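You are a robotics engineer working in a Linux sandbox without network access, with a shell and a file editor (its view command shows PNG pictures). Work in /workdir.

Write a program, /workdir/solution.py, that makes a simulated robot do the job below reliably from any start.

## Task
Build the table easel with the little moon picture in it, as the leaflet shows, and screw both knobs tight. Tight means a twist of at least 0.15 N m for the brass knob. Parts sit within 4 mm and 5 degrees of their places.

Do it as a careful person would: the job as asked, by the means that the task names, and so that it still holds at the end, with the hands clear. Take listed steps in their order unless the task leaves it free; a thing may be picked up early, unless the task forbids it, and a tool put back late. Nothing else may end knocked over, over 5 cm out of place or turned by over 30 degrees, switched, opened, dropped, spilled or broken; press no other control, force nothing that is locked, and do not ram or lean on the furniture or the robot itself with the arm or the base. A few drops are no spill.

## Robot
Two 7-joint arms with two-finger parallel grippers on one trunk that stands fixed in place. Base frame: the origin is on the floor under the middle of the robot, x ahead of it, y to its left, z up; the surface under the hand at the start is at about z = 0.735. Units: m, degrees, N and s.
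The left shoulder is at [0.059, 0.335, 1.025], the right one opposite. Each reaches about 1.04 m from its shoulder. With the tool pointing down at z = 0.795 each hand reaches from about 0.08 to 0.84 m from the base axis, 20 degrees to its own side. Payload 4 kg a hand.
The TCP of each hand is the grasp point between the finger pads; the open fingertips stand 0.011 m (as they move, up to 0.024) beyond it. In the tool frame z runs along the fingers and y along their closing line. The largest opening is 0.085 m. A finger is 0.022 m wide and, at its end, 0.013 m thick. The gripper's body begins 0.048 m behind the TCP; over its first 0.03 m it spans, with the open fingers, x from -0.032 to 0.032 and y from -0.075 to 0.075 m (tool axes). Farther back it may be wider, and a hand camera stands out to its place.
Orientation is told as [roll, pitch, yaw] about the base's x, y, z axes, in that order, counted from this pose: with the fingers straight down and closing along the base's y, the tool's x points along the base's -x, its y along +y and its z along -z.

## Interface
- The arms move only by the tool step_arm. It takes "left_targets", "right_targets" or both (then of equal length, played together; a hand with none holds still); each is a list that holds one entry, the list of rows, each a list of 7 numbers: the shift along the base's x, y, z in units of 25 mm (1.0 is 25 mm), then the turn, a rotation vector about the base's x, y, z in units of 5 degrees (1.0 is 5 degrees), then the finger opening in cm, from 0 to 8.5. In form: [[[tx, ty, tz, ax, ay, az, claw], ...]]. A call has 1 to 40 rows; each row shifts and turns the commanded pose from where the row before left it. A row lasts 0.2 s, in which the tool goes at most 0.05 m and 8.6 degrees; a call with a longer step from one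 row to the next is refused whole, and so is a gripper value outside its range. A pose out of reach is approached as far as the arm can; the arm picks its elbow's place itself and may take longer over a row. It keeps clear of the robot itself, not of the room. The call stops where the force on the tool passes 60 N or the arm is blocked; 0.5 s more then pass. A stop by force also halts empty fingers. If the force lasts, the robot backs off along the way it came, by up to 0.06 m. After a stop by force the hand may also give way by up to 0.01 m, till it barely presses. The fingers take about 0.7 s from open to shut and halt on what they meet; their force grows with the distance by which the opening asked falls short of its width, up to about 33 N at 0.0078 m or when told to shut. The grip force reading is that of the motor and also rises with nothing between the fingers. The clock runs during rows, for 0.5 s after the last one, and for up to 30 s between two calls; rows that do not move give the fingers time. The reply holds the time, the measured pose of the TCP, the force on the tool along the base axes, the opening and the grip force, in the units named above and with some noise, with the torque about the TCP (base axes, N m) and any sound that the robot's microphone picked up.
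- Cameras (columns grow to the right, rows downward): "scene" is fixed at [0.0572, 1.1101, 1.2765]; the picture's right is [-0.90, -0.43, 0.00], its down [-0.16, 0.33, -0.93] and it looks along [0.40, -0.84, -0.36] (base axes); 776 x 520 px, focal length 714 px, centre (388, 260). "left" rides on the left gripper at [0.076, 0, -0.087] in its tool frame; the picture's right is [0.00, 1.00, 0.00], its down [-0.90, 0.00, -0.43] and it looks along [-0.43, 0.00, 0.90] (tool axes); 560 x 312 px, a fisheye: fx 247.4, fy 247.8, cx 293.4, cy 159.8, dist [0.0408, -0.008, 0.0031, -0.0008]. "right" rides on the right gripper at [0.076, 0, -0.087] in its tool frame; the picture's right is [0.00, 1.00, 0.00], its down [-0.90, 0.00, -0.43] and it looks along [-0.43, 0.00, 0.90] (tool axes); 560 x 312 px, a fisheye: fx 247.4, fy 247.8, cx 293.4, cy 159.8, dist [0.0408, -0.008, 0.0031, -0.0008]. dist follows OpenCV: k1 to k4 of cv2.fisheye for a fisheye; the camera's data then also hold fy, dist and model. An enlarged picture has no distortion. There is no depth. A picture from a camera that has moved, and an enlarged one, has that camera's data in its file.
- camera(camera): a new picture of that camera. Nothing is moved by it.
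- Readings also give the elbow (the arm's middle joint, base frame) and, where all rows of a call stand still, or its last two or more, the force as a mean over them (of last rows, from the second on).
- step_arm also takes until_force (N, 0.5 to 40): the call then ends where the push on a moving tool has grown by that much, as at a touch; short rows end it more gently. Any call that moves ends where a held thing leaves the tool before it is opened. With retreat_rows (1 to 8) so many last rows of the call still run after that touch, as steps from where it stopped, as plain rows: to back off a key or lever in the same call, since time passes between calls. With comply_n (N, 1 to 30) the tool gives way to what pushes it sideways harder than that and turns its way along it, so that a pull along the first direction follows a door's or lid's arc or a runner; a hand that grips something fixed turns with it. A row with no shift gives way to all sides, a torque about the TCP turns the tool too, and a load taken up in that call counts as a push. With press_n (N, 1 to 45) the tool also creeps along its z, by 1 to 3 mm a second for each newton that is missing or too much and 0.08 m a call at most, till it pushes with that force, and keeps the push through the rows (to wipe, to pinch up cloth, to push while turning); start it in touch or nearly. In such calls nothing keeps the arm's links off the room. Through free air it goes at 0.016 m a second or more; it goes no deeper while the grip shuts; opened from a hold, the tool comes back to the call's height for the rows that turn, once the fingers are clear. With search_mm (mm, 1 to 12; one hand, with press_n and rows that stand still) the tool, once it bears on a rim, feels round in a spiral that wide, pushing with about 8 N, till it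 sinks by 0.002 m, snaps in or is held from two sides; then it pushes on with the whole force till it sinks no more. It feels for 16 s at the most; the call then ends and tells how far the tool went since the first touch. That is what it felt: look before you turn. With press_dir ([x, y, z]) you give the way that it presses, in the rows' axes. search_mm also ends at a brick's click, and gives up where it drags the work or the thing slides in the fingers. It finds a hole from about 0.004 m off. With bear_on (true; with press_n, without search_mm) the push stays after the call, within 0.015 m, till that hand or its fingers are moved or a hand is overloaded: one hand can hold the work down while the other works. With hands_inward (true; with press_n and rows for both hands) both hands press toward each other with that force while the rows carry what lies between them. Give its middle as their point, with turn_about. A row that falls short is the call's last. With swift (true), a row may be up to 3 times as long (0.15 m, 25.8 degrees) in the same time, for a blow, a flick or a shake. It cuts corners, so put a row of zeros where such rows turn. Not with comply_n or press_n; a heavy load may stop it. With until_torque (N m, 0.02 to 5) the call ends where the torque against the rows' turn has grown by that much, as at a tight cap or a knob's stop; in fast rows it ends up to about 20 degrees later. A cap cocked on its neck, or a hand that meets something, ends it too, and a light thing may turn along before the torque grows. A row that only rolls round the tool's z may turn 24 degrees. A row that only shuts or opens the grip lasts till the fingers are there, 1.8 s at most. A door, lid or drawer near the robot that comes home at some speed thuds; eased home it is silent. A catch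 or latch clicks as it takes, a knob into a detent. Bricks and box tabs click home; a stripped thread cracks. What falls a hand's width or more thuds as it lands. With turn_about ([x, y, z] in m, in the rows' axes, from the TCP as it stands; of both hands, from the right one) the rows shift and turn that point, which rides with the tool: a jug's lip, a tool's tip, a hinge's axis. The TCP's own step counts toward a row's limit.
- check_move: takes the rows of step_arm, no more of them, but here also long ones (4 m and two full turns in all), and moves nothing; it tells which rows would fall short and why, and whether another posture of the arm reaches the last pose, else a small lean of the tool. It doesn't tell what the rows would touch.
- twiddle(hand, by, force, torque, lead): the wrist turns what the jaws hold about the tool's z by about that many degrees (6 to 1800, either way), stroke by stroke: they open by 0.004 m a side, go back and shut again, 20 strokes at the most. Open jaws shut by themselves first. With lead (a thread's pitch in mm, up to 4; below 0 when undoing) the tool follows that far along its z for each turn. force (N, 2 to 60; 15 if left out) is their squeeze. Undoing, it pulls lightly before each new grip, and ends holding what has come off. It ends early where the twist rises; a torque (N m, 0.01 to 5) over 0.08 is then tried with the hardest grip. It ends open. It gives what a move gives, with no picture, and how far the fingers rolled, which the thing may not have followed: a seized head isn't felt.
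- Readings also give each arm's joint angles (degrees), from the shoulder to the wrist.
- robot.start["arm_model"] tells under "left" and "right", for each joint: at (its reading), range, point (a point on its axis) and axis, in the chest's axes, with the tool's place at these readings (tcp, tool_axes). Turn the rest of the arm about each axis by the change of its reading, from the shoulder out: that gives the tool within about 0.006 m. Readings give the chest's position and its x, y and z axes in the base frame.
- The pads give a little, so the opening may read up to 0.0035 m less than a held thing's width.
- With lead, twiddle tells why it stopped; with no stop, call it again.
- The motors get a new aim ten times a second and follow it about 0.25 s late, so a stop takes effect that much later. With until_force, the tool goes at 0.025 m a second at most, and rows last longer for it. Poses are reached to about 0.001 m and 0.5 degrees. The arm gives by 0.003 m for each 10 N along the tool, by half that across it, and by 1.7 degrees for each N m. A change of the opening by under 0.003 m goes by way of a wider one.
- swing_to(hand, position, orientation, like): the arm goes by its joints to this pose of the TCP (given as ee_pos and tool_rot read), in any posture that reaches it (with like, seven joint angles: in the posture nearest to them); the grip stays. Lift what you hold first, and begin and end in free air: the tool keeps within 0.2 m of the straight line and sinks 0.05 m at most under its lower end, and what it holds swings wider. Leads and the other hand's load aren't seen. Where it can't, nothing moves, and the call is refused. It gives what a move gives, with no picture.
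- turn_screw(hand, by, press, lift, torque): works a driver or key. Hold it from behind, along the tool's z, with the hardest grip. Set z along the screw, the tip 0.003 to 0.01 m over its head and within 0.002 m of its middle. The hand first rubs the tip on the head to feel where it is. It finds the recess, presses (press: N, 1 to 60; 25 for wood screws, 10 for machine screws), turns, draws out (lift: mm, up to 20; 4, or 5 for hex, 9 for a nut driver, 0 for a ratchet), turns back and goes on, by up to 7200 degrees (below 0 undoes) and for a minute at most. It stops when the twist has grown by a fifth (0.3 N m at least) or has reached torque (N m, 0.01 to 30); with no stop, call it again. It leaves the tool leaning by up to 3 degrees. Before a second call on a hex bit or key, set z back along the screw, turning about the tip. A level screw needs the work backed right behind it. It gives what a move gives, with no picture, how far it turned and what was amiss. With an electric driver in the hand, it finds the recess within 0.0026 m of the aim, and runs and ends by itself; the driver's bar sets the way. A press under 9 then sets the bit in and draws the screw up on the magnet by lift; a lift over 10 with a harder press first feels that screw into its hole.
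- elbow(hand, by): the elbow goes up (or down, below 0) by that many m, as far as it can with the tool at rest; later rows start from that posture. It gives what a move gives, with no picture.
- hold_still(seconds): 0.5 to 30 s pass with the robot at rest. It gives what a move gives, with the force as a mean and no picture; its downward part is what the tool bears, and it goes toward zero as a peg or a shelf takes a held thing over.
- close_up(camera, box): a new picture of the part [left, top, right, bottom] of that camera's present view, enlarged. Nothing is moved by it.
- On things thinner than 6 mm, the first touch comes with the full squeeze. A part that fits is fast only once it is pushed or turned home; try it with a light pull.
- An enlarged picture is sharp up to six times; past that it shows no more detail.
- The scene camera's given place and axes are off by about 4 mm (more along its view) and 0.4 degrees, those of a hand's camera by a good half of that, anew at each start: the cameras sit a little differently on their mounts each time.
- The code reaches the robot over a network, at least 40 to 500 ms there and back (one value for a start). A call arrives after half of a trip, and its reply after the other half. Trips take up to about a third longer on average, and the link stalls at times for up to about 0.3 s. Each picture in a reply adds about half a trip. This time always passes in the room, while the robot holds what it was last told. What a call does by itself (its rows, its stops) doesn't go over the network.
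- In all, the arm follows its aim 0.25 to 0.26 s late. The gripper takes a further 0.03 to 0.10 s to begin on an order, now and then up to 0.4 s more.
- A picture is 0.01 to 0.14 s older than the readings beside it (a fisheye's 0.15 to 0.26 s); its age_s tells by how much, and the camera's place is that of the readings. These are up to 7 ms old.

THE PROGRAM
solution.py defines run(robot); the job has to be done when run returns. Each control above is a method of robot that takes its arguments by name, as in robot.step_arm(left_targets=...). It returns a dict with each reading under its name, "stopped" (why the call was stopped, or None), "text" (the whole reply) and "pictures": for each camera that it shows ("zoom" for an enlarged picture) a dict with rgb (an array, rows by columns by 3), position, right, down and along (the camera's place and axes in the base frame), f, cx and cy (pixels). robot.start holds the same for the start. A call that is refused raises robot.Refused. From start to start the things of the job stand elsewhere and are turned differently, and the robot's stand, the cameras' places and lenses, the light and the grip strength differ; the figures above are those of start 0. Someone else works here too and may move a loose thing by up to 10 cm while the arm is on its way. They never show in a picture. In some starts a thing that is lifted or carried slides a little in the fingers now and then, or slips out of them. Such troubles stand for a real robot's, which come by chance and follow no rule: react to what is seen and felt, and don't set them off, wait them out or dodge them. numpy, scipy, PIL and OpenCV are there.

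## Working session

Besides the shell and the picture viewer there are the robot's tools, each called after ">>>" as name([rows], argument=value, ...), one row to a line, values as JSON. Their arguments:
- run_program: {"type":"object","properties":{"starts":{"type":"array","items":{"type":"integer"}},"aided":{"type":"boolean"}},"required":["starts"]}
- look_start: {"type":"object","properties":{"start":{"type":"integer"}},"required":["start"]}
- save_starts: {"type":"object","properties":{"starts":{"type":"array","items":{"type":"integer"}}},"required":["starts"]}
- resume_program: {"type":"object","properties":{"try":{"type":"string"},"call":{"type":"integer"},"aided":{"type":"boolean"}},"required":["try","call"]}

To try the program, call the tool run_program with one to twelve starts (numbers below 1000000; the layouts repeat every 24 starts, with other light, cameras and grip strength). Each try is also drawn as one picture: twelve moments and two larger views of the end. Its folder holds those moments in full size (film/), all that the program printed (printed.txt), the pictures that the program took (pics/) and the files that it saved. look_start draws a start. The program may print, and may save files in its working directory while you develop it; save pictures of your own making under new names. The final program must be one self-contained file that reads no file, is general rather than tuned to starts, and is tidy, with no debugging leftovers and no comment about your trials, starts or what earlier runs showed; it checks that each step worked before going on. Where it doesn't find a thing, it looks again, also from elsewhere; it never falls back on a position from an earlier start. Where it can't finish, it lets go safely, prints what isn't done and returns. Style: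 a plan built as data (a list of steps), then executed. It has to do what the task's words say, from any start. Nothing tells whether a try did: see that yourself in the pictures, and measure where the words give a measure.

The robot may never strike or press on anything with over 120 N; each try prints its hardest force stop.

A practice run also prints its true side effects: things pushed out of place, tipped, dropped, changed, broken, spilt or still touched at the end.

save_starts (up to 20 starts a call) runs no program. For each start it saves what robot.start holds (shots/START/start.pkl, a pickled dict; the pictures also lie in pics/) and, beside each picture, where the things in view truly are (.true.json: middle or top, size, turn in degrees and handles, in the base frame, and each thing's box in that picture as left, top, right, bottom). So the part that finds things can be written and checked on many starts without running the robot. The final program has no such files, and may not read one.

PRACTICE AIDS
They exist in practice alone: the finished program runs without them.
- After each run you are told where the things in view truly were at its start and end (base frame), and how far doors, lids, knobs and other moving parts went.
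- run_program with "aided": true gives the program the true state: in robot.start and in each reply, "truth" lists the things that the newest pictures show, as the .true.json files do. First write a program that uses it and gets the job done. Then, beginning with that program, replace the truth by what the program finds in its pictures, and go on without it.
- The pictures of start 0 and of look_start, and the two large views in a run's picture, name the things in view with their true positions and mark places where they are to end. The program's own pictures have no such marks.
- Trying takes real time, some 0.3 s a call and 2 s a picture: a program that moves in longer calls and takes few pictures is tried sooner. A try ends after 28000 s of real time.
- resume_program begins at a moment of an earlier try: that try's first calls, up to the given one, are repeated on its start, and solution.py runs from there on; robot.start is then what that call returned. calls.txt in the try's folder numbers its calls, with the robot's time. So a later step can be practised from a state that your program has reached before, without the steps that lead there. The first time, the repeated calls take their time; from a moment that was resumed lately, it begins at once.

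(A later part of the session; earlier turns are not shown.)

```bash
cd /workdir; cat src/80_plan.py dev/tail.py dev/rl.py dev/show.py dev/tw.py dev/tr.sh dev/kin.py dev/kall.sh; ls runs | tail -30; df -h /workdir | tail -1; nproc
```

```text
# ---------------------------------------------------------------- the steps

def attempt(action, *arguments):
    try:
        action(*arguments)
    except Trouble as trouble:
        print(f'  {trouble}')


def next_move(work, subject, choose):
    """The move that `choose` finds; if there is none, one that clears the way for it."""
    move = choose() or choose_clearing(work, subject, choose)
    if not move:
        for arm in work.arms:
            work.lower_elbow(arm)
        move = choose() or choose_clearing(work, subject, choose)
    if not move:
        raise Trouble(f'there is no way to move the {subject.shape.name}')
    return move


def place_base(work):
    """Turn and shift the base to where the arms can build on it."""
    review(work)
    base = work.one(BASE)
    yaw = heading(base.pose[:3, 0])
    turns = [wrap(90 - yaw), 0, wrap(-90 - yaw)]
    carry(work, next_move(work, base, lambda: choose_shift(work, base, lambda: workable(work, 0.015), turns)))


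def mount(work, fitting):
    """Put one loose part of a kind in its place, or make a move that prepares for it."""
    def loose():
        return sorted((part for part in work.all(fitting.shape) if part.place is None), key=lambda part: part.middle[0])

    def choose():
        return first(way(work, fitting, part) for way in (choose_mounting, choose_staging) for part in loose())

    review(work)
    move = next_move(work, loose()[0], choose)
    if move.place is None:
        return carry(work, move)
    pick_up(work, move)
    Insertion(work, fitting, move).carry_out()


def screw_tight(work):
    """Take hold of a knob that sits loosely on its stud, and screw it tight."""
    review(work)
    base, knob = work.one(BASE), next(part for part in work.all(KNOB) if part.place is not None and not part.tight)
    ways_to_hold = holds(work, knob, MOUNTING_GRIPS[KNOB], 0 * Z)
    if not ways_to_hold:
        raise Trouble('the knob is out of reach')
    _, arm, grip, _ = min(ways_to_hold, key=lambda way: way[0])
    work.aim(arm, [knob, base], 0.3, (30, 45), like=knob.pose @ grip.pose)
    views = [work.picture(arm, [base])]
    if not see_easel(work, views, ON_TABLE):
        base.lost = True
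        raise Trouble('the easel is no longer where it was')
    work.go(arm, knob.pose @ grip.pose @ STAND_OFF)
    see_easel(work, views + [work.picture(arm, [base])], NUDGED)
    in_base = knob.local @ shift(z=-THREAD)
    work.set_claw(arm, 0.045)
    try:
        work.settle(arm, knob.pose @ grip.pose @ shift(z=-0.03))
        if work.feel(arm, knob.pose @ grip.pose, 6) > 3 * MM:
            raise Trouble('the fingers do not get round the knob')
        run_down(work, arm, base.pose @ in_base @ grip.pose)
    finally:
        open_and_leave(work, arm, 0.045)
    confirm(work, arm, knob, in_base, [])
    knob.tight = True


def return_holder(work):
    review(work)
    holder = work.one(HOLDER)
    sites = [shift(-nearer) @ work.holder_home for nearer in (0, 0.012, 0.024)]
    carry(work, next_move(work, holder, lambda: first(choose_carry(work, holder, site) for site in sites)))


def lower_and_let_go(work, arm):
    """Lower the held part till it rests on something, and open the fingers."""
    work.feel(arm, shift(z=TABLE_Z - arm.pose[2, 3]) @ arm.pose, 3)
    release(work, arm, work.held(arm).origin[2])


def clear_hands(work):
    """Put down whatever is held and park both hands."""
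    for arm in work.arms:
        for way_down in (put_back, lower_and_let_go):
            if work.held(arm):
                attempt(way_down, work, arm)
        if arm.park is not None:
            attempt(work.park, arm)


# ---------------------------------------------------------------- the plan

def in_place(shape, count):
    return lambda work: sum(part.place is not None for part in work.all(shape)) >= count


def knobs_tight(count):
    return lambda work: sum(part.tight for part in work.parts) >= count


def parts_are_found(work):
    return len(work.parts) > len(KIT)


def base_is_set(work):
    return parts_are_found(work) and (work.mounted(work.one(BASE)) or workable(work, 0.008))


def holder_is_home(work):
    home = work.holder_home
    return home is None or all(holder.carrier is None and distance(holder.pose, home) < 0.035
                               and angle_between(holder.pose, home) < 18 for holder in work.all(HOLDER))


Step = namedtuple('Step', 'words action arguments done')
MASTS, LEDGES, PICTURES, BARS, KNOBS = FITTINGS
MOST_TRIES = 8
PLAN = [
    Step('find the table', find_table, (), lambda work: len(work.leaflet.poses) > 0),
    Step('find the parts', find_parts, (), parts_are_found),
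    Step('set the base within reach', place_base, (), base_is_set),
    Step('put in the first mast', mount, (MASTS,), in_place(MAST, 1)),
    Step('put in the second mast', mount, (MASTS,), in_place(MAST, 2)),
    Step('slide the ledge down the masts', mount, (LEDGES,), in_place(LEDGE, 1)),
    Step('stand the picture on the ledge', mount, (PICTURES,), in_place(PICTURE, 1)),
    Step('put the top bar on the studs', mount, (BARS,), in_place(BAR, 1)),
    Step('put the first knob on its stud', mount, (KNOBS,), in_place(KNOB, 1)),
    Step('screw the first knob tight', screw_tight, (), knobs_tight(1)),
    Step('put the second knob on its stud', mount, (KNOBS,), in_place(KNOB, 2)),
    Step('screw the second knob tight', screw_tight, (), knobs_tight(2)),
    Step('put the picture holder back', return_holder, (), holder_is_home),
]


def run(robot):
    """Work at the first step of the plan that is not done, till all are or one has been tried too often."""
    work, tries = Workplace(robot), Counter()
    while (step := first(step for step in PLAN if not step.done(work))) and tries[step.words] < MOST_TRIES:
        print(step.words)
        tries[step.words] += 1
        attempt(step.action, work, *step.arguments)
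    clear_hands(work)
    if step:
        print('not done:', '; '.join(later.words for later in PLAN[PLAN.index(step):]
                                     if later is step or not later.done(work)))


# ================= development wrapper =================
import pickle, sys, time, traceback, io, glob, os
_RESUME = None  # (run folder, checkpoint name)
_run = run
class _P(pickle.Pickler):
    def persistent_id(s, o):
        if isinstance(o, Shape): return ('shape', o.name)
        if isinstance(o, _Log): return ('robot',)
        if isinstance(o, np.ndarray) and o.shape == (4, 4):
            for i, f in enumerate(FITTINGS):
                for j, p in enumerate(f.places):
                    if p is o: return ('place', i, j)
        if isinstance(o, (Part, Arm, Workplace, Boxes, View)): return None
    def reducer_override(s, o):
        return NotImplemented
class _U(pickle.Unpickler):
    def find_class(s, m, n):
        return globals()[n] if n in ('Part', 'Arm', 'Workplace', 'Boxes', 'View', 'Grip', 'Move') else super().find_class(m, n)
    def persistent_load(s, p):
        if p[0] == 'shape': return next(v for v in globals().values() if isinstance(v, Shape) and v.name == p[1])
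        if p[0] == 'robot': return _state['robot']
        return FITTINGS[p[1]].places[p[2]]
_state = {}
def _note(*a):
    with open('trace.txt', 'a') as f: print(*a, file=f)
def _fmt(pose):
    return '(%.1f %.1f %.1f | %.1f %.1f %.1f)' % (*(pose[:3, 3] * 1e3), *Rotation.from_matrix(pose[:3, :3]).as_euler('xyz', degrees=True))
class _Log:
    def __init__(s, robot, start=None, n=0):
        s.r, s.start, s.Refused, s.n, s.clock, s.truth = robot, start or robot.start, robot.Refused, n, 0, None
    def __getattr__(s, name):
        def call(**k):
            s.n += 1
            who = '/'.join(f.name for f in traceback.extract_stack()[-7:-1] if f.name not in ('order', 'call', '<lambda>', 'run', '_run', 'wrapped'))
            try: r = getattr(s.r, name)(**k)
            except s.Refused as e:
                _note(s.n, name, 'REFUSED', e, who); raise
            s.clock = r.get('clock', s.clock)
            opts = {a: (np.round(v, 3).tolist() if not isinstance(v, str) else v) for a, v in k.items() if 'targets' not in a}
            line = ''
            for h in ('left', 'right'):
                if (h + '_targets' in k or k.get('hand') == h) and h + '_ee_pos' in r:
                    line += ' %s n%d p%s r%s F%s T%s w%.1f' % (h[0].upper(), len(k.get(h + '_targets', [[]])[0]), np.round(np.array(r[h + '_ee_pos']) * 1e3, 1).tolist(), r[h + '_tool_rot'], r[h + '_ft_force'], r[h + '_wrist_torque'], r[h + '_gripper_width'] * 1e3)
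            extra = [l for l in r['text'].split('\n') if not l.startswith(("left_", "right_", "clock", "chest", "truth", "stopped")) and 'joints allow' not in l and 'as far as the arm can: row 1' not in l and l.strip()] if name not in ('close_up', 'camera') else ''
            _note(s.n, 't%.1f' % s.clock, name, opts or '', line, 'STOP[%s]' % r['stopped'].replace('the force on the tool changed by as much as was asked', 'touch').replace('; the commanded pose now lies on the row\'s line, as far along as the tool got', '').replace('stopped in ', '').replace('; the commanded pose is now the measured one', '') if r.get('stopped') else '', str(extra)[:400] if extra else '', '<%s>' % who)
            if name in ('close_up', 'camera') and r.get('truth'):
                s.truth = r['truth']
                with open('truth.pkl', 'ab') as f: pickle.dump((s.n, r['truth']), f)
            return r
        return call
_refit = Workplace.refit
def wrapped(self, part, views, *a, **k):
    before = part.pose
    ok = _refit(self, part, views, *a, **k)
    sh = [round(float(support(self.whole(part), part.pose, [v], self.screens(part))[1]), 2) for v in views[-4:]]
    _note('   refit', part.shape.name, ok, _fmt(part.pose), 'moved', _fmt(inverse(before) @ part.pose), sh)
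    with open('fits.pkl', 'ab') as f:
        pickle.dump(dict(n=self.robot.n, name=part.shape.name, ok=ok, before=before, pose=part.pose, views=[(v.n, v.mount.copy(), v.blockers.poses, v.blockers.halves) for v in views],
                         parts=[(p.shape.name, p.pose) for p in self.parts], k=self.parts.index(part) if part in self.parts else -1), f)
    return ok
Workplace.refit = wrapped
_picture = Workplace.picture
def _pic(self, arm, *a, **k):
    v = _picture(self, arm, *a, **k); v.n = self.robot.n
    with open('views.pkl', 'ab') as f:
        pickle.dump(dict(n=v.n, arm=arm.name, given=v.given, focal=v.focal, centre=v.centre, jpg=cv2.imencode('.png', _state['rgb'])[1], blockers=(v.blockers.poses, v.blockers.halves), mount=arm.mount.copy(),
                         parts=[(p.shape.name, p.pose) for p in self.parts]), f)
    return v
Workplace.picture = _pic
_vinit = View.__init__
def _vi(self, picture, *a):
    _state['rgb'] = picture['rgb']; _vinit(self, picture, *a)
View.__init__ = _vi
_sits = sits
def sits(work, part, in_base, views):
    ok = _sits(work, part, in_base, views)
    target, tilt = work.one(BASE).pose @ in_base, 0.02 if part.shape is KNOB else 2
    pose = fit(part.shape, target, views, work.screens(part), spread=(2, 2, 3, tilt, tilt, tilt), pivot=target @ frame(part.shape.middle), windows=COARSE[2:])
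    _note('   sits', part.shape.name, ok, _fmt(inverse(target @ frame(part.shape.middle)) @ pose @ frame(part.shape.middle)), [round(float(support(part.shape, pose, [v], work.screens(part), 1.0)[1]), 2) for v in views])
    return ok
_pick_up = pick_up
def pick_up(work, move):
    _note('   MOVE', move.part.shape.name, move.arm.name, 'grip', _fmt(move.grip.pose), 'from', _fmt(move.part.pose), 'to', _fmt(move.target), 'mount' if move.place is not None else 'SHIFT')
    return _pick_up(work, move)
def _checkpointed(k, step):
    def action(work, *a):
        _note('==', k, step.words, 'call', work.robot.n, 'cpu%.0f' % time.process_time())
        try:
            state = dict(work.__dict__); state.pop('views', None)
            sys.modules.setdefault(Part.__module__, type(sys)('m')).__dict__.update({c.__name__: c for c in (Part, Arm, Workplace, Boxes, View, Grip, Move)})
            with open('cp%d.pkl' % work.robot.n, 'wb') as f: _P(f).dump((k, state, work.robot.start))
        except Exception as e: _note('no checkpoint', repr(e))
        try: return step.action(work, *a)
        except Trouble as e:
            _note('!! TROUBLE', e, '/'.join(f.name for f in traceback.extract_tb(e.__traceback__)[1:])); raise
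        finally:
            for p in work.parts: _note('     ', p.shape.name, _fmt(p.pose), 'placed' if p.place is not None else '', 'lost' if p.lost else '')
    return step._replace(action=action)
def run(robot):
    global PLAN, Workplace
    np.set_printoptions(suppress=True, linewidth=200, precision=3)
    steps = [_checkpointed(k, s) for k, s in enumerate(PLAN)]
    log = _state['robot'] = _Log(robot)
    if _RESUME:
        with open('%s/cp%d.pkl' % _RESUME, 'rb') as f: _, state, log.start = _U(f).load()
        log.n = _RESUME[1]
        def init(self, robot): self.__dict__.update(state); self.views = []; _FIX(self)
        Workplace.__init__ = init
    PLAN[:] = steps[:_LAST]
    if _EXP:
        def exp(work):
            r = work.robot.hold_still(seconds=0.5)
            for a in work.arms: a.read(r); a.aim = a.pose; a.claw = min(OPEN, a.width)
            _state['done'] = True; _EXP(work)
        PLAN[:] = [Step('experiment', exp, (), lambda w: 'done' in _state)]
    try: _run(log)
    except Exception:
        print(sys.exc_info()[1], '/'.join('%s:%d' % (f.name, f.lineno) for f in traceback.extract_tb(sys.exc_info()[2])[3:]))
    _note('END t', log.clock, 'calls', log.n, 'cpu', time.process_time())
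_LAST = None
_FIX = lambda work: None
_EXP = None
"""load real-run logs"""
from lib import *
import lib,io
class U(pickle.Unpickler):
    def find_class(s,m,n): return lib.__dict__[n] if n in('Part','Arm','Workplace','Boxes','View','Grip','Move') else super().find_class(m,n)
    def persistent_load(s,p):
        if p[0]=='shape': return next(v for v in lib.__dict__.values() if isinstance(v,Shape) and v.name==p[1])
        if p[0]=='robot': return None
        return FITTINGS[p[1]].places[p[2]]
def rundir(r): return glob.glob(f'/workdir/runs/{r}')[0] if '_' in r else None
def checkpoint(r,n):
    k,state,start=U(open(f'/workdir/runs/{r}/cp{n}.pkl','rb')).load(); w=Workplace.__new__(Workplace); w.__dict__.update(state); w.start=start; return w
def records(r,name):
    out=[]
    with open(f'/workdir/runs/{r}/{name}.pkl','rb') as f:
        try:
            while True: out.append(pickle.load(f))
        except EOFError: return out
SH={v.name:v for v in lib.__dict__.values() if isinstance(v,Shape)}
def mkview(d,mount=None):
    g=d['given']; v=View(dict(rgb=cv2.imdecode(d['jpg'],1),position=g[:3,3],right=g[:3,0],down=g[:3,1],along=g[:3,2],f=d['focal'],cx=d['centre'][0]+.5,cy=d['centre'][1]+.5),d['mount'] if mount is None else mount,Boxes(*d['blockers'])); v.n=d['n']; v.arm=d['arm']; v.parts=d['parts']; return v
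def views(r): return {d['n']:d for d in records(r,'views')}
def fmt(pose): return '(%.1f %.1f %.1f | %.1f %.1f %.1f)' % (*(pose[:3, 3] * 1e3), *Rotation.from_matrix(pose[:3, :3]).as_euler('xyz', degrees=True))
from rl import *
# show.py run n1 n2 ... : views with believed parts overlaid (parts as after the last fit that used the view)
r=sys.argv[1]; D=views(r); F=records(r,'fits'); ims=[]
for n in map(int,sys.argv[2:]):
    v=mkview(D[n]); parts=v.parts
    for f in F:
        if n in [x[0] for x in f['views']]: parts=f['parts']
    inner=lambda k:Boxes.join(SH[a].inner.at(p) for j,(a,p) in enumerate(parts) if j!=k)
    sc=min(640/v.image.shape[1],480/v.image.shape[0]); im=cv2.resize(np.ascontiguousarray((255*(v.image/255.)**.75).astype(np.uint8)[...,::-1]),None,fx=sc,fy=sc); txt=''
    for k,(a,p) in enumerate(parts):
        wd=max(1.2,.6*v.pixels_per_mm(apply(p,SH[a].middle)))
        pts,al,m,w=match(SH[a],p,v,inner(k),2*wd)
        for u,mm,ww in zip((v.project(pts)+.5)*sc-.5,m,w): cv2.circle(im,(int(u[0]*16),int(u[1]*16)),20,(255,0,0) if ww>.5 and abs(mm)<wd else (0,0,255),-1,cv2.LINE_AA,4)
        if len(pts)>5: txt+=' %s %.2f'%(a[:4],support(SH[a],p,[v],inner(k))[1])
    print(n,v.arm,v.image.shape,'px/mm %.1f'%v.pixels_per_mm(parts[0][1][:3,3]),txt); o=np.zeros((480,640,3),np.uint8); o[:im.shape[0],:im.shape[1]]=im; ims.append(o)
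sheet(ims,2)
import re,sys,numpy as np
from scipy.spatial.transform import Rotation as R
for r in sys.argv[1:]:
    print(r); prev=None; out=''
    for l in open(f'/workdir/runs/{r}/trace.txt'):
        if l.startswith('!!') and 'screw' in l: out+='\n'+l.strip()[:80]
        if l.startswith('== ') and 'screw' in l: out+='\n'+l.strip()
        m=re.search(r'^(\d+) .* ([LR]) n\d+ p(\[.*?\]) r(\[.*?\]) F(\[.*?\]) T(\[.*?\]) w([\d.]+)',l)
        if not m: continue
        p,rot,F,T=(np.array(eval(m[k])) for k in (3,4,5,6)); M=R.from_euler('xyz',rot,degrees=True); z=M.apply([0,0,-1])
        d=0 if prev is None else (M*prev.inv()).as_rotvec(degrees=True)@z; prev=M
        if 'tighten/roll' in l: out+=' %.2f/%.1f/%.0f'%(-T@z,float(m[7]),p[2]%100)
        elif 'run_down/tighten/drive' in l: out+='\n   %s press z%.1f:'%(m[1],p[2]%100)
        elif 'run_down/roll' in l: out+=' [%d%s]'%(d%360 if d<-20 else d,'S%.2f'%(-T@z) if 'STOP' in l else '')
    print(out)
#!/bin/bash
# tr.sh run from to : compact trace
awk -v a=$2 -v b=$3 '/^[0-9]/{n=$1} n>=a&&n<=b' /workdir/runs/$1/trace.txt | grep -v close_up | sed -E "s/\[\"(left|right) joints allow[^\"]*\"(\]|, )//; s/step_arm +//; s/travel\/drive/tr/; s/\/drive>/>/; s/<.*\/([a-z_]+\/[a-z_]+)>/<\1>/; s/, / /g; s/'//g" | cut -c1-${4:-200}
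import lib
from lib import *
from ds import *
import traceback,os
G=lib.__dict__
def layout(s):
    T={}
    for f in glob.glob(f'/workdir/shots/{s}/pics/*.true.json'):
        for t in json.load(open(f))['things']: T[(t['name'],tuple(t['centre']))]=t
    if s in STARTS:
        for t in load(s)[1]:
            if not any(k[0]==t['name'] and np.linalg.norm(np.subtract(k[1],t['centre']))<.01 for k in T): T[(t['name'],tuple(t['centre']))]=t
    return list(T.values())
NM={'easel base':(BASE,(0,.016,0)),'little moon picture':(PICTURE,(0,0,0)),'easel ledge':(LEDGE,(0,-.0075,0)),'easel top bar':(BAR,(0,-.0075,0)),'easel mast':(MAST,(0,0,.09)),'brass knob':(KNOB,(0,0,0))}
class Fake:
    class Refused(Exception): pass
    def __init__(s,start):
        s.start=start; s.arms={n:Arm(n,start) for n in('left','right')}; s.clock=0; s.swings=s.elbows=0; s.want=0.014
    def reply(s):
        r={'stopped':None,'text':''}
        for n,a in s.arms.items():
            r.update({n+'_ee_pos':a.pose[:3,3],n+'_tool_rot':Rotation.from_matrix((a.pose@DOWN)[:3,:3]).as_euler('xyz',degrees=True),n+'_joint angles':a.joints,n+'_gripper_width':a.width,n+'_ft_force':np.zeros(3),n+'_wrist_torque':np.zeros(3)})
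        return r
    def step_arm(s,left_targets=None,right_targets=None,**o):
        for n,t in(('left',left_targets),('right',right_targets)):
            if not t: continue
            a=s.arms[n]; assert len(t[0])<=40
            for r in t[0]:
                assert np.linalg.norm(r[:3])<=2 and np.linalg.norm(r[3:6])*5<=(24 if abs(unit(np.array(r[3:6]))@a.pose[:3,2])>.9999 else 8.6),r
                g=frame(a.pose[:3,3]+np.array(r[:3])*.025,rodrigues(np.radians(r[3:6])*5)@a.pose[:3,:3])
                a.joints=a.step(a.joints,g)
                if (a.joints<a.limits[:,0]-2).any() or (a.joints>a.limits[:,1]+2).any() or a.slack(g)<-.003: print('   !! falls short',n,a.joints.round(),round(a.slack(g),3))
                a.pose=g; a.width=max(r[6]/100,s.want if r[6]<=0.71 else 0); s.clock+=.2
        s.clock+=.8; return s.reply()
    def swing_to(s,hand,position,orientation,like):
        a=s.arms[hand]; a.joints=np.array(like); a.pose=frame(position,Rotation.from_euler('xyz',orientation,degrees=True).as_matrix())@DOWN
        for g in glide(a.forward(a.joints)[0],a.pose,step=.01,angle=2): a.joints=a.step(a.joints,g)
        if os.environ.get('V'): print(hand,a.joints.round(),round(a.droop(a.joints)))
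        pass; s.swings+=1; s.clock+=3; return s.reply()
    def elbow(s,hand,by):
        a=s.arms[hand]
        if by<0:
            z=a.forward(a.joints)[2][3,2]+by; goal=a.forward(a.joints)[0]; sg=-a.side*int(os.environ.get('SIDE',1))
            while a.forward(a.joints)[2][3,2]>z:
                _,axes,points=a.forward(a.joints); sp=3*np.linalg.svd(np.hstack([cross(axes,goal[:3,3]-points),axes]).T)[2][-1]
                a.joints=a.step(a.joints,goal,max(sp,-sp,key=lambda w:sg*a.droop(a.joints+w)))
            if hand=='left': s.work.note.append('LOW%d'%a.droop(a.joints))
        else: a.joints=a.lifted(a.joints)
        s.clock+=2; s.elbows+=1; return s.reply()
    def twiddle(s,**k): s.clock+=10; return s.reply()
class DV:
    def __init__(s,arm): s.pose=arm.pose@HAND_CAMERA
    def shows(s,p,b): return np.ones(len(p))
def setup(work,T,jig=None):
    leaf=[t for t in T if t['name']=='leaflet'][0]; work.edge=0.3065+round((leaf['centre'][0]-.32-.3065)/.05)*.05
    work.leaflet=LEAFLET.boxes.at(on_table(leaf['centre'][0]-.095,leaf['centre'][1],leaf['yaw']))
    work.room=TABLE.boxes.at(on_table(work.edge,0,0))+work.leaflet.grown(.004)
    for t in T:
        c=t['centre']
        if t['name'] in NM:
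            sh,off=NM[t['name']]; work.parts.append(Part(sh,on_table(c[0],c[1],t['yaw']+(90 if sh is MAST else 0))@sh.rest@shift(*-np.array(off))))
        elif 'foot_top_z' in t and t['name'] not in('leaflet','picture holder'):
            work.room+=Boxes([on_table(c[0],c[1],t['yaw'])],[(t['size'][0]/2+.012,t['size'][1]/2+.012,t['foot_top_z'][1]-TABLE_Z+.02)])
    if jig: jig(work)
    find_holder(work,[])
    for arm in work.arms:
        work.go(arm,viewpoint(np.array([0.55,0.22*arm.side,TABLE_Z]),0.45,0,0,90*arm.side)); work.go(arm,viewpoint(np.array([0.5,0.25*arm.side,TABLE_Z]),0.45,0,0,180))
    for arm in work.arms:
        arm.park=G['park_pose'](work,arm) if 'park_pose' in G else viewpoint(np.array([work.edge+0.15,0.28*arm.side,TABLE_Z]),0.45,-45*arm.side,12,180); work.park(arm)
Workplace.picture=lambda self,arm,subjects=():DV(arm)
Workplace.refit=lambda self,*a,**k:True
G['support']=lambda *a,**k:(1,1)
G['confirm']=lambda work,arm,part,in_base,views:setattr(part,'local',in_base)
G['has_moved']=lambda *a:False
def _rd(work,arm,seated):
    for k in range(2): regrip(work,arm,seated,-STROKE); roll(work,arm,STROKE-arm.wrist)
G['run_down']=_rd
_pick=pick_up
def pick(work,move):
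    work.robot.want=move.grip.width; part=move.part
    p=part.pose@move.grip.pose; q=move.target@move.grip.pose
    work.note.append('%s:%s%d/%d'%(part.shape.name.split()[-1][:3],move.arm.name[0].upper(),np.degrees(np.arccos(-p[2,2].clip(-1,1))),np.degrees(np.arccos(-q[2,2].clip(-1,1))))+('' if move.place is not None else '*(%d,%d,%d)'%(*(move.target-part.pose)[:2,3]*1e3,angle_between(move.target,part.pose))))
    return _pick(work,move)
G['pick_up']=pick
_feel=Workplace.feel
def feel(self,arm,goal,force,pace=.005,**o):
    if pace==.0007: goal=goal@shift(z=-.006)
    return _feel(self,arm,goal,force,pace,**o)
Workplace.feel=feel
def sim(s,jig=None):
    r=Fake(pickle.load(open(f'/workdir/shots/{s}/start.pkl','rb'))); work=r.work=Workplace(r); work.note=[]; t0=time.time(); res='ok'; n=0
    try:
        setup(work,layout(s),jig)
        while (st:=first(st for st in PLAN if not st.done(work))):
            n+=1; st.action(work,*st.arguments)
            if n>22: raise Trouble('loop')
        clear_hands(work)
    except Exception as e: res='FAIL %s <%s>'%(e,'/'.join(f.name for f in traceback.extract_tb(e.__traceback__)[1:]))
    print(s,res,' '.join(work.note),'sw%d el%d t%d cpu%d'%(r.swings,r.elbows,r.clock,time.time()-t0),flush=True); return work
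if __name__=='__main__':
    for s in map(int,sys.argv[1:]): sim(s)
#!/bin/bash
export OMP_NUM_THREADS=1 OPENBLAS_NUM_THREADS=1
cd /workdir/dev; echo "${@:2}" | tr ' ' '\n' | xargs -P2 -I{} timeout 150 python3 $1 {} 2>&1 | cut -c1-330
013_start11
013_start7
014_start7
015_start7
016_start11
016_start7
017_start11
018_start11
019_start11
020_start11
021_start11
022_start11
023_start11
024_start11
025_start27
025_start28
025_start31
025_start35
026_start24
026_start25
026_start26
026_start29
026_start30
026_start32
026_start36
026_start37
026_start39
026_start41
026_start43
026_start51
/dev/vda        252G  2.6G   79G   4% /
2
```

```bash
cd /workdir; cp -r src /tmp/src_v3; python3 - <<'E'
import sys
sys.path.insert(0,'dev'); from sub import sub
sub('dev/tail.py',"""    with open('views.pkl', 'ab') as f:
        pickle.dump(dict(n=v.n, arm=arm.name, given=v.given, focal=v.focal, centre=v.centre, jpg=cv2.imencode('.png', _state['rgb'])[1],""","""    with open('view%d.pkl' % v.n, 'wb') as f:
        pickle.dump(dict(n=v.n, arm=arm.name, given=v.given, focal=v.focal, centre=v.centre, jpg=cv2.imencode('.jpg', _state['rgb'], [cv2.IMWRITE_JPEG_QUALITY, 97, cv2.IMWRITE_JPEG_SAMPLING_FACTOR, cv2.IMWRITE_JPEG_SAMPLING_FACTOR_444])[1],""")
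sub('dev/tail.py',"import pickle, sys, time, traceback, io, glob, os","import pickle, sys, time, traceback, io, glob, os, warnings\nwarnings.filterwarnings('ignore', message='Gimbal')")
sub('dev/rl.py',"def views(r): return {d['n']:d for d in records(r,'views')}","""def views(r):
    if os.path.exists(f'/workdir/runs/{r}/views.pkl'): return {d['n']:d for d in records(r,'views')}
    return {d['n']:d for d in (pickle.load(open(f,'rb')) for f in glob.glob(f'/workdir/runs/{r}/view*.pkl'))}""")
sub('dev/rl.py',"import lib,io","import lib,io,os,warnings\nwarnings.filterwarnings('ignore', message='Gimbal')")
E
python3 -c "import cv2; print(cv2.__version__, cv2.IMWRITE_JPEG_SAMPLING_FACTOR_444)"; cat dev/lib.py; ls runs/026_start26 runs/026_start29; dev/tr.sh 026_start26 235 275 260
```

```text
4.12.0 1118481
import glob,sys,time,pickle
sys.path.insert(0,'/workdir/dev')
exec(compile(''.join(open(f).read() for f in sorted(glob.glob('/workdir/src/*.py'))),'/tmp/all.py','exec'))
open('/tmp/all.py','w').write(''.join(open(f).read() for f in sorted(glob.glob('/workdir/src/*.py'))))
np.set_printoptions(suppress=True,linewidth=200,precision=3)
def overlay(view,items,sc=1.0,blockers=Boxes()):
    im=np.ascontiguousarray((255*(view.image/255.)**.75).astype(np.uint8)[...,::-1]); im=cv2.resize(im,None,fx=sc,fy=sc)
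    for shape,pose in items:
        if pose is None: continue
        p,al,m,w=match(shape,pose,view,blockers,2.4)
        for u,mm,ww in zip((view.project(p)+.5)*sc-.5,m,w):
            cv2.circle(im,(int(u[0]*16),int(u[1]*16)),18,(255,0,0) if ww>.5 and abs(mm)<1.2 else (0,0,255),-1,cv2.LINE_AA,4)
    return im
def sheet(ims,cols,out='/tmp/m.png'):
    ims=list(ims)
    while len(ims)%cols: ims.append(ims[0]*0)
    cv2.imwrite(out,np.vstack([np.hstack(ims[i:i+cols]) for i in range(0,len(ims),cols)]))
runs/026_start26:
calls.txt
cp0.pkl
cp109.pkl
cp12.pkl
cp129.pkl
cp168.pkl
cp207.pkl
cp228.pkl
cp272.pkl
cp290.pkl
cp308.pkl
cp50.pkl
cp70.pkl
film.png
fits.pkl
printed.txt
solution.py
trace.txt
truth.pkl

runs/026_start29:
calls.txt
cp0.pkl
cp105.pkl
cp12.pkl
cp122.pkl
cp140.pkl
cp50.pkl
cp68.pkl
cp93.pkl
film.png
fits.pkl
printed.txt
solution.py
trace.txt
truth.pkl
views.pkl
   refit picture True (722.0 219.8 743.0 | -1.4 -0.0 -96.3) moved (0.6 -1.7 -0.0 | -1.4 -0.0 -0.6) [0.98]
236 t451.8 L n5 p[726.2 219.6 915.7] r[-1.3 0.1 -96.3] F[0.6 0.2 -0.4] T[0.01 -0.04 0.01] w85.1   <go/tr>
237 t453.0 elbow {hand: left by: 0.4}  L n0 p[726.5 220.0 916.1] r[-1.3 0.1 -96.3] F[0.4 -0.7 -0.6] T[-0.02 0.02 0.0] w85.1   <go/travel>
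   refit picture True (721.8 219.6 742.9 | -1.3 -0.0 -96.3) moved (0.3 -0.1 -0.0 | 0.1 0.0 -0.0) [0.96]
239 t454.5 L n1 p[726.4 219.5 916.2] r[-1.3 0.1 -96.4] F[0.1 0.6 0.0] T[0.02 0.0 0.0] w33.3   <pick_up/set_claw>
240 t455.7 L n3 p[724.7 218.3 890.0] r[-1.3 0.1 -96.4] F[-0.5 -0.3 0.5] T[0.03 0.0 0.0] w33.3   <pick_up/settle>
241 t458.0 {until_force: 6}  L n8 p[723.7 218.1 852.1] r[-1.3 0.1 -96.4] F[-0.2 0.5 0.1] T[-0.01 -0.01 0.0] w33.3   <pick_up/feel>
242 t459.2 L n1 p[723.8 218.2 852.1] r[-1.2 0.1 -96.4] F[1.0 0.6 -0.3] T[0.0 -0.09 0.0] w11.2   <pick_up/set_claw>
243 t460.6 L n4 p[724.1 218.5 899.9] r[-1.2 0.1 -96.4] F[1.2 -0.8 -0.7] T[-0.01 -0.04 0.01] w11.2   <pick_up/pick_up>
244 t467.0 L n28 p[679.2 34.4 951.9] r[-10.8 0.0 89.1] F[-0.6 0.4 -0.5] T[0.02 0.04 -0.01] w11.2   <go/tr>
245 t470.2 R n9 p[626.8 -177.4 950.0] r[-63.6 -3.7 175.0] F[-0.1 0.4 -0.2] T[0.03 0.04 0.0] w85.1   <aim/tr>
   refit base True (663.3 32.8 734.9 | -0.0 0.0 89.0) moved (-0.5 -0.9 -0.0 | -0.0 -0.0 0.0) [0.71 0.72]
   refit picture True (700.2 33.7 844.0 | -11.0 -0.1 89.3) moved (0.8 -0.5 -0.8 | -0.2 -0.2 0.2) [0.51 0.87]
248 t472.1 L n2 p[678.5 34.0 952.3] r[-10.3 0.2 88.6] F[0.0 -0.8 -0.5] T[0.0 0.0 0.01] w11.2   <line_up/settle>
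249 t473.2 L n2 p[678.3 34.0 952.2] r[-10.3 0.2 88.6] F[0.4 -0.6 0.4] T[0.01 -0.03 -0.06] w11.2   <line_up/settle>
250 t474.2 L n2 p[677.4 33.3 952.4] r[-10.3 0.2 88.6] F[-0.9 0.6 -0.5] T[-0.02 0.0 0.0] w11.2   <line_up/settle>
251 t475.6 L n4 p[657.3 34.3 929.2] r[-10.8 0.0 88.7] F[0.2 0.3 -0.3] T[0.02 -0.03 0.01] w11.2   <line_up/settle>
252 t476.7 L n2 p[657.0 32.8 928.0] r[-10.7 0.0 88.7] F[0.9 -1.0 -0.1] T[0.0 -0.02 -0.01] w11.2   <line_up/settle>
255 t483.2 R n21 p[526.8 -117.7 969.8] r[46.4 -36.6 -11.9] F[0.0 0.4 0.3] T[-0.02 -0.01 0.02] w85.1   <aim/tr>
   refit base True (663.1 33.0 734.9 | -0.0 0.0 89.0) moved (0.2 0.2 -0.0 | -0.0 -0.0 0.0) [0.55 0.7 0.79]
   refit picture True (677.4 31.9 820.4 | -10.8 -0.1 88.8) moved (-0.2 0.3 0.4 | 0.1 0.0 -0.2) [0.48 0.83 0.8]
257 t485.1 L n2 p[655.9 34.1 927.5] r[-10.7 0.0 89.2] F[-0.8 0.8 -0.4] T[0.0 0.0 -0.02] w11.2   <line_up/settle>
258 t486.3 {until_force: 4}  L n3 p[658.3 34.0 916.1] r[-10.6 -0.1 89.2] F[0.4 0.2 -0.5] T[0.01 0.0 0.01] w11.2   <push_home/feel>
259 t488.5 {until_force: 3}  L n7 p[659.2 34.4 912.8] r[-10.8 0.0 89.2] F[-0.3 0.8 1.5] T[-0.05 -0.01 0.03] w11.2 STOP[row 7 (left hand): touch]  <push_home/feel>
260 t495.4 {press_n: 10 press_dir: [0.185 -0.004 -0.983] search_mm: 3}  L n3 p[658.0 30.4 905.9] r[-9.3 -0.4 89.1] F[-0.5 -0.6 0.1] T[-0.02 0.01 0.02] w11.2 STOP[row 3 (left hand): it sank and bears again or is held from two sides] [the left tool went since th
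261 t496.4 L n2 p[658.6 30.7 906.6] r[-10.6 0.1 88.8] F[0.0 0.3 0.0] T[0.14 0.08 0.09] w10.7   <carry_out/push_home>
262 t498.6 {press_n: 10 press_dir: [0.185 -0.004 -0.983]}  L n8 p[659.9 29.8 906.1] r[-10.7 0.2 88.9] F[-3.0 1.0 9.8] T[0.21 0.21 0.09] w11.0   <carry_out/push_home>
263 t499.4 L n1 p[659.4 29.8 906.0] r[-10.8 0.2 88.9] F[-1.8 -0.4 6.1] T[0.06 0.11 0.0] w11.0   <release/open_and_leave>
264 t500.9 L n1 p[659.4 29.9 905.9] r[-10.7 0.2 88.9] F[0.2 0.3 -0.3] T[-0.01 0.01 0.01] w33.3   <open_and_leave/set_claw>
265 t502.6 L n5 p[648.0 30.9 959.5] r[-10.7 0.2 88.9] F[0.2 -0.1 -0.1] T[0.0 0.01 -0.05] w33.3   <release/open_and_leave>
   refit base True (663.4 32.5 734.9 | -0.1 0.0 88.9) moved (-0.5 -0.3 0.0 | -0.0 -0.0 -0.1) [0.79 0.66]
   sits picture False (-3.7 -1.4 -0.1 | -1.5 -0.1 0.4) [0.93 0.92]
268 t505.1 L n1 p[648.1 31.1 959.7] r[-10.7 0.2 88.9] F[-0.4 0.5 0.9] T[-0.02 0.0 0.01] w84.8   <aim/set_claw>
269 t508.5 L n14 p[625.4 222.7 915.8] r[62.0 23.0 170.4] F[0.4 0.4 -0.7] T[-0.04 0.0 -0.01] w84.8   <aim/tr>
   refit base True (663.2 32.5 734.9 | -0.0 0.0 89.0) moved (0.0 0.2 0.0 | 0.0 -0.0 0.1) [0.77 0.67 0.58]
   sits picture False (-4.4 -0.4 0.0 | -0.5 0.2 0.2) [0.83 0.85 0.91]
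271 t512.8 L n13 p[575.5 7.9 1029.2] r[-21.7 -1.5 118.1] F[0.4 1.1 -0.1] T[-0.01 -0.01 -0.02] w84.8   <aim/tr>
   refit base True (663.1 32.9 734.9 | -0.1 0.0 88.8) moved (0.4 0.1 0.0 | -0.0 0.0 -0.2) [0.65 0.74 0.6 0.7]
   sits picture False (-4.1 -0.8 0.2 | -0.7 0.3 0.5) [0.77 0.97 0.89 0.87]
!! TROUBLE the picture does not sit in its place mount/carry_out/confirm
      base (663.1 32.9 734.9 | -0.1 0.0 88.8)  
      picture (680.4 28.4 798.6 | -10.8 0.1 88.8)  lost
      picture holder (724.6 220.0 735.0 | 0.0 -0.0 -95.9)  
      ledge (662.3 32.9 784.3 | -10.1 0.0 88.8) placed 
      top bar (676.9 -277.4 735.0 | 0.0 0.0 156.8)  
      mast (670.4 82.7 750.0 | -0.0 -10.7 -1.2) placed 
      mast (668.4 -17.2 750.0 | 10.7 -0.0 -91.2) placed 
      knob (645.0 350.8 735.0 | 0.0 0.0 2.6)  
      knob (615.6 276.6 735.0 | 0.0 -0.0 119.1)  
== 6 stand the picture on the ledge call 272 cpu75
273 t516.3 L n10 p[595.3 331.4 1070.7] r[9.3 19.8 -177.4] F[-0.4 -0.1 1.4] T[0.0 0.02 -0.02] w84.8   <park/tr>
274 t521.9 R n24 p[598.3 -333.2 1067.2] r[-9.3 19.8 177.7] F[0.3 -0.3 0.1] T[0.01 -0.02 0.02] w85.1   <park/tr>
```

View /workdir/runs/026_start39/film.png

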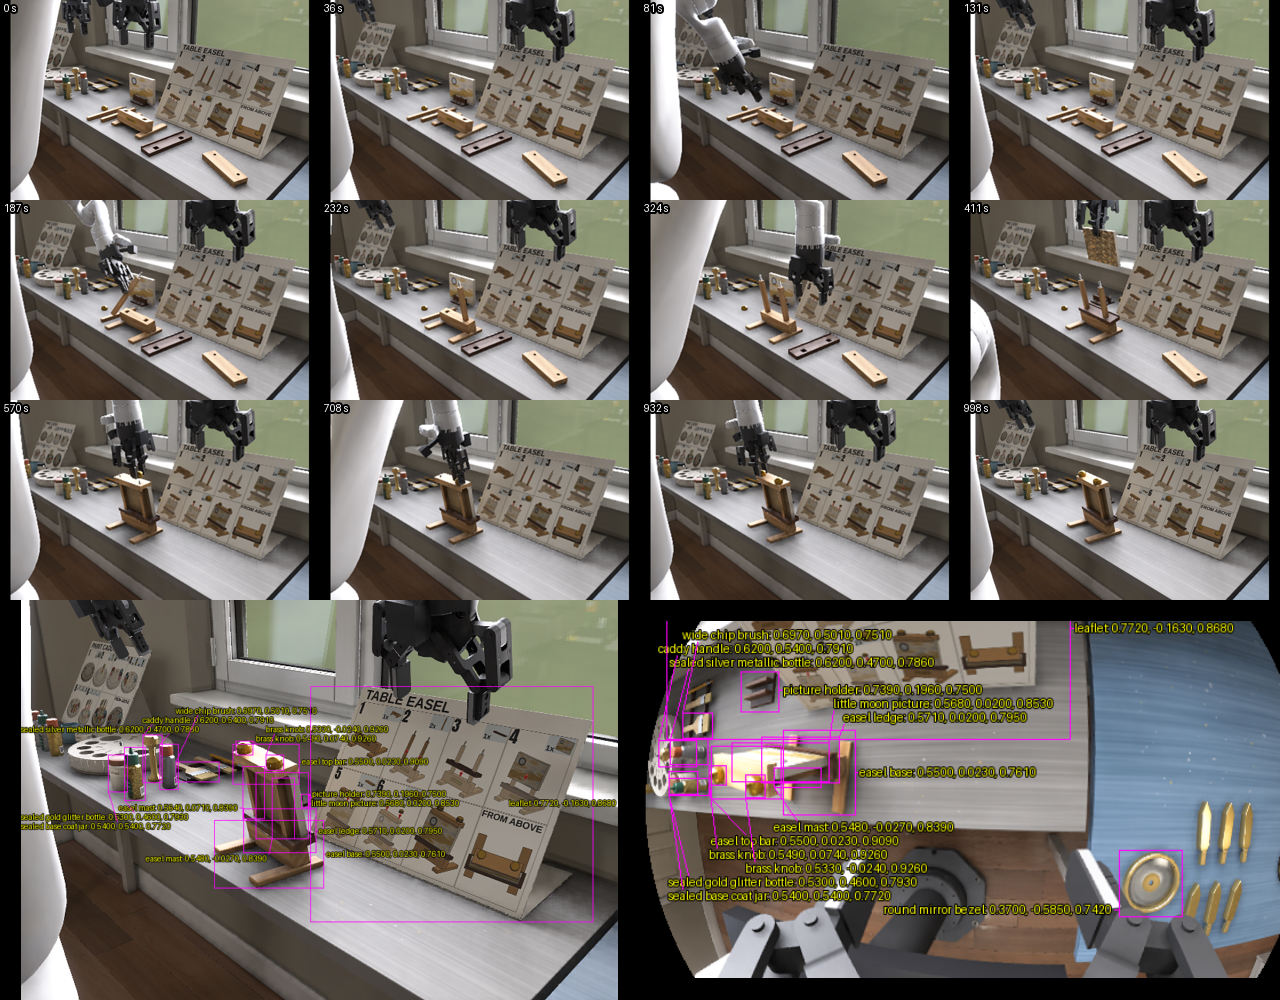

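```bash
cd /workdir; for s in 41 43 32; do echo "#### $s"; grep -nE "^==|TROUBLE|MOVE" runs/026_start$s/trace.txt | cut -c1-210; done
```

```text
#### 41
1:== 0 find the table call 0 cpu1
14:== 1 find the parts call 12 cpu17
64:== 3 put in the first mast call 51 cpu50
67:   MOVE mast left grip (-20.7 -0.0 101.4 | -180.0 -78.0 -0.0) from (399.2 64.8 742.0 | 56.3 90.0 60.3) to (501.4 -12.7 750.0 | 10.0 0.0 14.6) mount
117:== 4 put in the second mast call 85 cpu55
126:   MOVE mast left grip (-18.9 0.0 100.0 | 180.0 -90.0 0.0) from (447.9 146.2 742.0 | 176.6 90.0 175.0) to (404.8 -39.7 750.1 | 10.0 0.0 16.4) mount
174:== 5 slide the ledge down the masts call 123 cpu61
184:   MOVE ledge right grip (0.0 -26.5 36.6 | 180.0 0.0 180.0) from (465.6 -180.6 735.0 | 0.0 -0.0 -2.7) to (454.1 -32.4 784.4 | -10.0 0.0 -163.8) mount
214:!! TROUBLE the ledge slipped out of the fingers mount/carry_out/push_home/feel/drive/order
224:== 5 slide the ledge down the masts call 155 cpu67
245:!! TROUBLE the ledge is not in sight mount/review/search_table
255:== 5 slide the ledge down the masts call 175 cpu87
274:!! TROUBLE the ledge is not in sight mount/review/search_table
284:== 5 slide the ledge down the masts call 193 cpu107
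304:!! TROUBLE the ledge is not in sight mount/review/search_table
314:== 5 slide the ledge down the masts call 212 cpu127
335:!! TROUBLE the ledge is not in sight mount/review/search_table
#### 43
1:== 0 find the table call 0 cpu1
16:== 1 find the parts call 14 cpu15
62:== 2 set the base within reach call 49 cpu46
65:   MOVE base right grip (0.0 -0.4 47.0 | 170.0 0.0 0.0) from (596.7 -67.9 735.0 | 0.0 0.0 -79.0) to (614.4 -60.0 735.0 | 0.0 0.0 90.0) SHIFT
93:== 3 put in the first mast call 67 cpu49
98:   MOVE mast left grip (-20.7 -0.0 101.4 | -180.0 -78.0 -0.0) from (524.0 141.6 742.0 | 48.2 90.0 47.2) to (620.5 -110.0 750.0 | 10.0 -0.0 -90.0) mount
111:!! TROUBLE the mast slipped out of the fingers mount/pick_up/pick_up/drive/order
121:== 3 put in the first mast call 81 cpu50
123:!! TROUBLE the left arm did not get through mount/review/park/travel
133:== 3 put in the first mast call 82 cpu51
138:   MOVE mast left grip (-20.7 -0.0 101.4 | -180.0 -78.0 -0.0) from (531.5 141.1 742.0 | -148.9 90.0 -150.2) to (620.5 -110.0 750.0 | 10.0 -0.0 -90.0) mount
191:== 4 put in the second mast call 121 cpu56
198:   MOVE mast left grip (-20.7 0.0 101.4 | 180.0 78.0 180.0) from (542.3 48.9 742.0 | 17.6 90.0 37.0) to (621.9 -9.3 750.0 | 0.0 -10.0 0.2) mount
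245:== 5 slide the ledge down the masts call 156 cpu61
251:   MOVE ledge right grip (0.0 -26.5 36.6 | 180.0 0.0 -0.0) from (630.4 -184.6 735.0 | 0.0 -0.0 -0.0) to (616.3 -60.7 784.3 | -10.0 0.0 89.9) mount
332:!! TROUBLE the ledge does not go in mount/carry_out
342:== 5 slide the ledge down the masts call 227 cpu74
353:   MOVE ledge right grip (0.0 -26.5 36.6 | 180.0 0.0 -0.0) from (630.4 -184.7 735.0 | 0.0 0.0 0.1) to (615.9 -60.6 784.4 | -10.0 -0.0 90.0) mount
366:!! TROUBLE the ledge slipped out of the fingers mount/pick_up/pick_up/drive/order
376:== 5 slide the ledge down the masts call 247 cpu76
378:!! TROUBLE the right arm did not get through mount/review/park/travel
388:== 5 slide the ledge down the masts call 248 cpu76
393:   MOVE ledge right grip (0.0 -26.5 36.6 | 180.0 0.0 -0.0) from (629.4 -184.4 735.0 | 0.0 -0.0 0.5) to (615.9 -60.6 784.4 | -10.0 -0.0 90.0) mount
409:!! TROUBLE the ledge slipped out of the fingers mount/carry_out/go/travel/drive/order
419:== 5 slide the ledge down the masts call 265 cpu78
438:!! TROUBLE the ledge is not in sight mount/review/search_table
#### 32
1:== 0 find the table call 0 cpu1
14:== 1 find the parts call 12 cpu16
59:== 2 set the base within reach call 46 cpu48
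62:   MOVE base right grip (0.0 -0.4 47.0 | -170.0 0.0 -180.0) from (497.1 -41.8 735.0 | 0.0 0.0 -107.7) to (512.5 -40.0 735.0 | 0.0 0.0 90.0) SHIFT
89:== 3 put in the first mast call 63 cpu50
94:   MOVE mast left grip (-21.3 0.0 103.1 | 180.0 65.0 180.0) from (453.2 107.9 742.0 | -172.3 90.0 -172.7) to (518.6 -90.0 750.1 | -0.0 -10.0 0.0) mount
141:== 4 put in the second mast call 96 cpu56
149:   MOVE mast left grip (-18.9 0.0 85.0 | 180.0 -90.0 0.0) from (476.3 205.9 742.0 | -176.6 90.0 170.2) to (488.8 138.4 742.0 | -176.6 90.0 -144.8) SHIFT
177:== 4 put in the second mast call 119 cpu60
182:   MOVE mast left grip (-21.3 0.0 103.1 | 180.0 65.0 180.0) from (488.8 138.4 742.0 | -176.6 90.0 -144.8) to (518.7 11.2 750.1 | 0.0 -10.0 0.5) mount
230:== 5 slide the ledge down the masts call 153 cpu65
237:   MOVE ledge right grip (0.0 -26.5 36.6 | 180.0 0.0 -0.0) from (500.8 -346.6 735.0 | 0.0 0.0 -13.9) to (515.3 -37.8 784.5 | -10.0 -0.0 91.9) mount
288:== 6 stand the picture on the ledge call 192 cpu71
294:   MOVE picture left grip (0.0 0.0 111.8 | 180.0 0.0 180.0) from (726.5 223.6 743.0 | 0.0 0.0 -117.3) to (528.8 -37.7 799.1 | -10.6 -0.0 91.9) mount
346:== 7 put the top bar on the studs call 231 cpu76
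352:   MOVE top bar right grip (0.0 -7.5 23.5 | 180.0 0.0 180.0) from (516.9 -256.1 735.0 | -0.0 -0.0 -171.1) to (493.9 -39.3 899.5 | -10.7 -0.1 91.9) mount
400:== 8 put the first knob on its stud call 266 cpu82
406:   MOVE knob left grip (0.0 0.0 25.2 | 180.0 0.0 120.0) from (461.7 310.2 735.0 | -0.0 -0.0 -122.8) to (493.1 -90.1 917.2 | 9.2 5.4 -117.7) mount
419:!! TROUBLE the knob slipped out of the fingers mount/carry_out/go/travel/drive/order
429:== 8 put the first knob on its stud call 281 cpu84
434:   MOVE knob left grip (0.0 0.0 25.2 | 180.0 0.0 -0.0) from (519.3 245.7 735.0 | -0.0 -0.0 -0.1) to (493.1 -90.1 917.2 | 0.1 -10.7 1.8) mount
438:!! TROUBLE the knob is no longer where it was mount/pick_up/pick_up/check_loose
448:== 8 put the first knob on its stud call 287 cpu85
452:   MOVE knob left grip (0.0 0.0 25.2 | 180.0 0.0 120.0) from (519.0 245.5 735.0 | 0.0 -0.0 -120.1) to (493.1 -90.1 917.2 | 9.2 5.4 -117.7) mount
456:!! TROUBLE the knob is no longer where it was mount/pick_up/pick_up/check_loose
466:== 8 put the first knob on its stud call 292 cpu87
470:   MOVE knob left grip (0.0 0.0 25.2 | 180.0 0.0 -0.0) from (519.7 245.6 735.0 | -0.0 -0.0 0.4) to (493.1 -90.1 917.2 | 0.1 -10.7 1.8) mount
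474:!! TROUBLE the knob is no longer where it was mount/pick_up/pick_up/check_loose
484:== 8 put the first knob on its stud call 297 cpu89
488:   MOVE knob left grip (0.0 0.0 25.2 | 180.0 0.0 -0.0) from (520.6 244.7 735.0 | -0.0 -0.0 -0.1) to (493.1 -90.1 917.2 | 0.1 -10.7 1.8) mount
492:!! TROUBLE the knob is no longer where it was mount/pick_up/pick_up/check_loose
```

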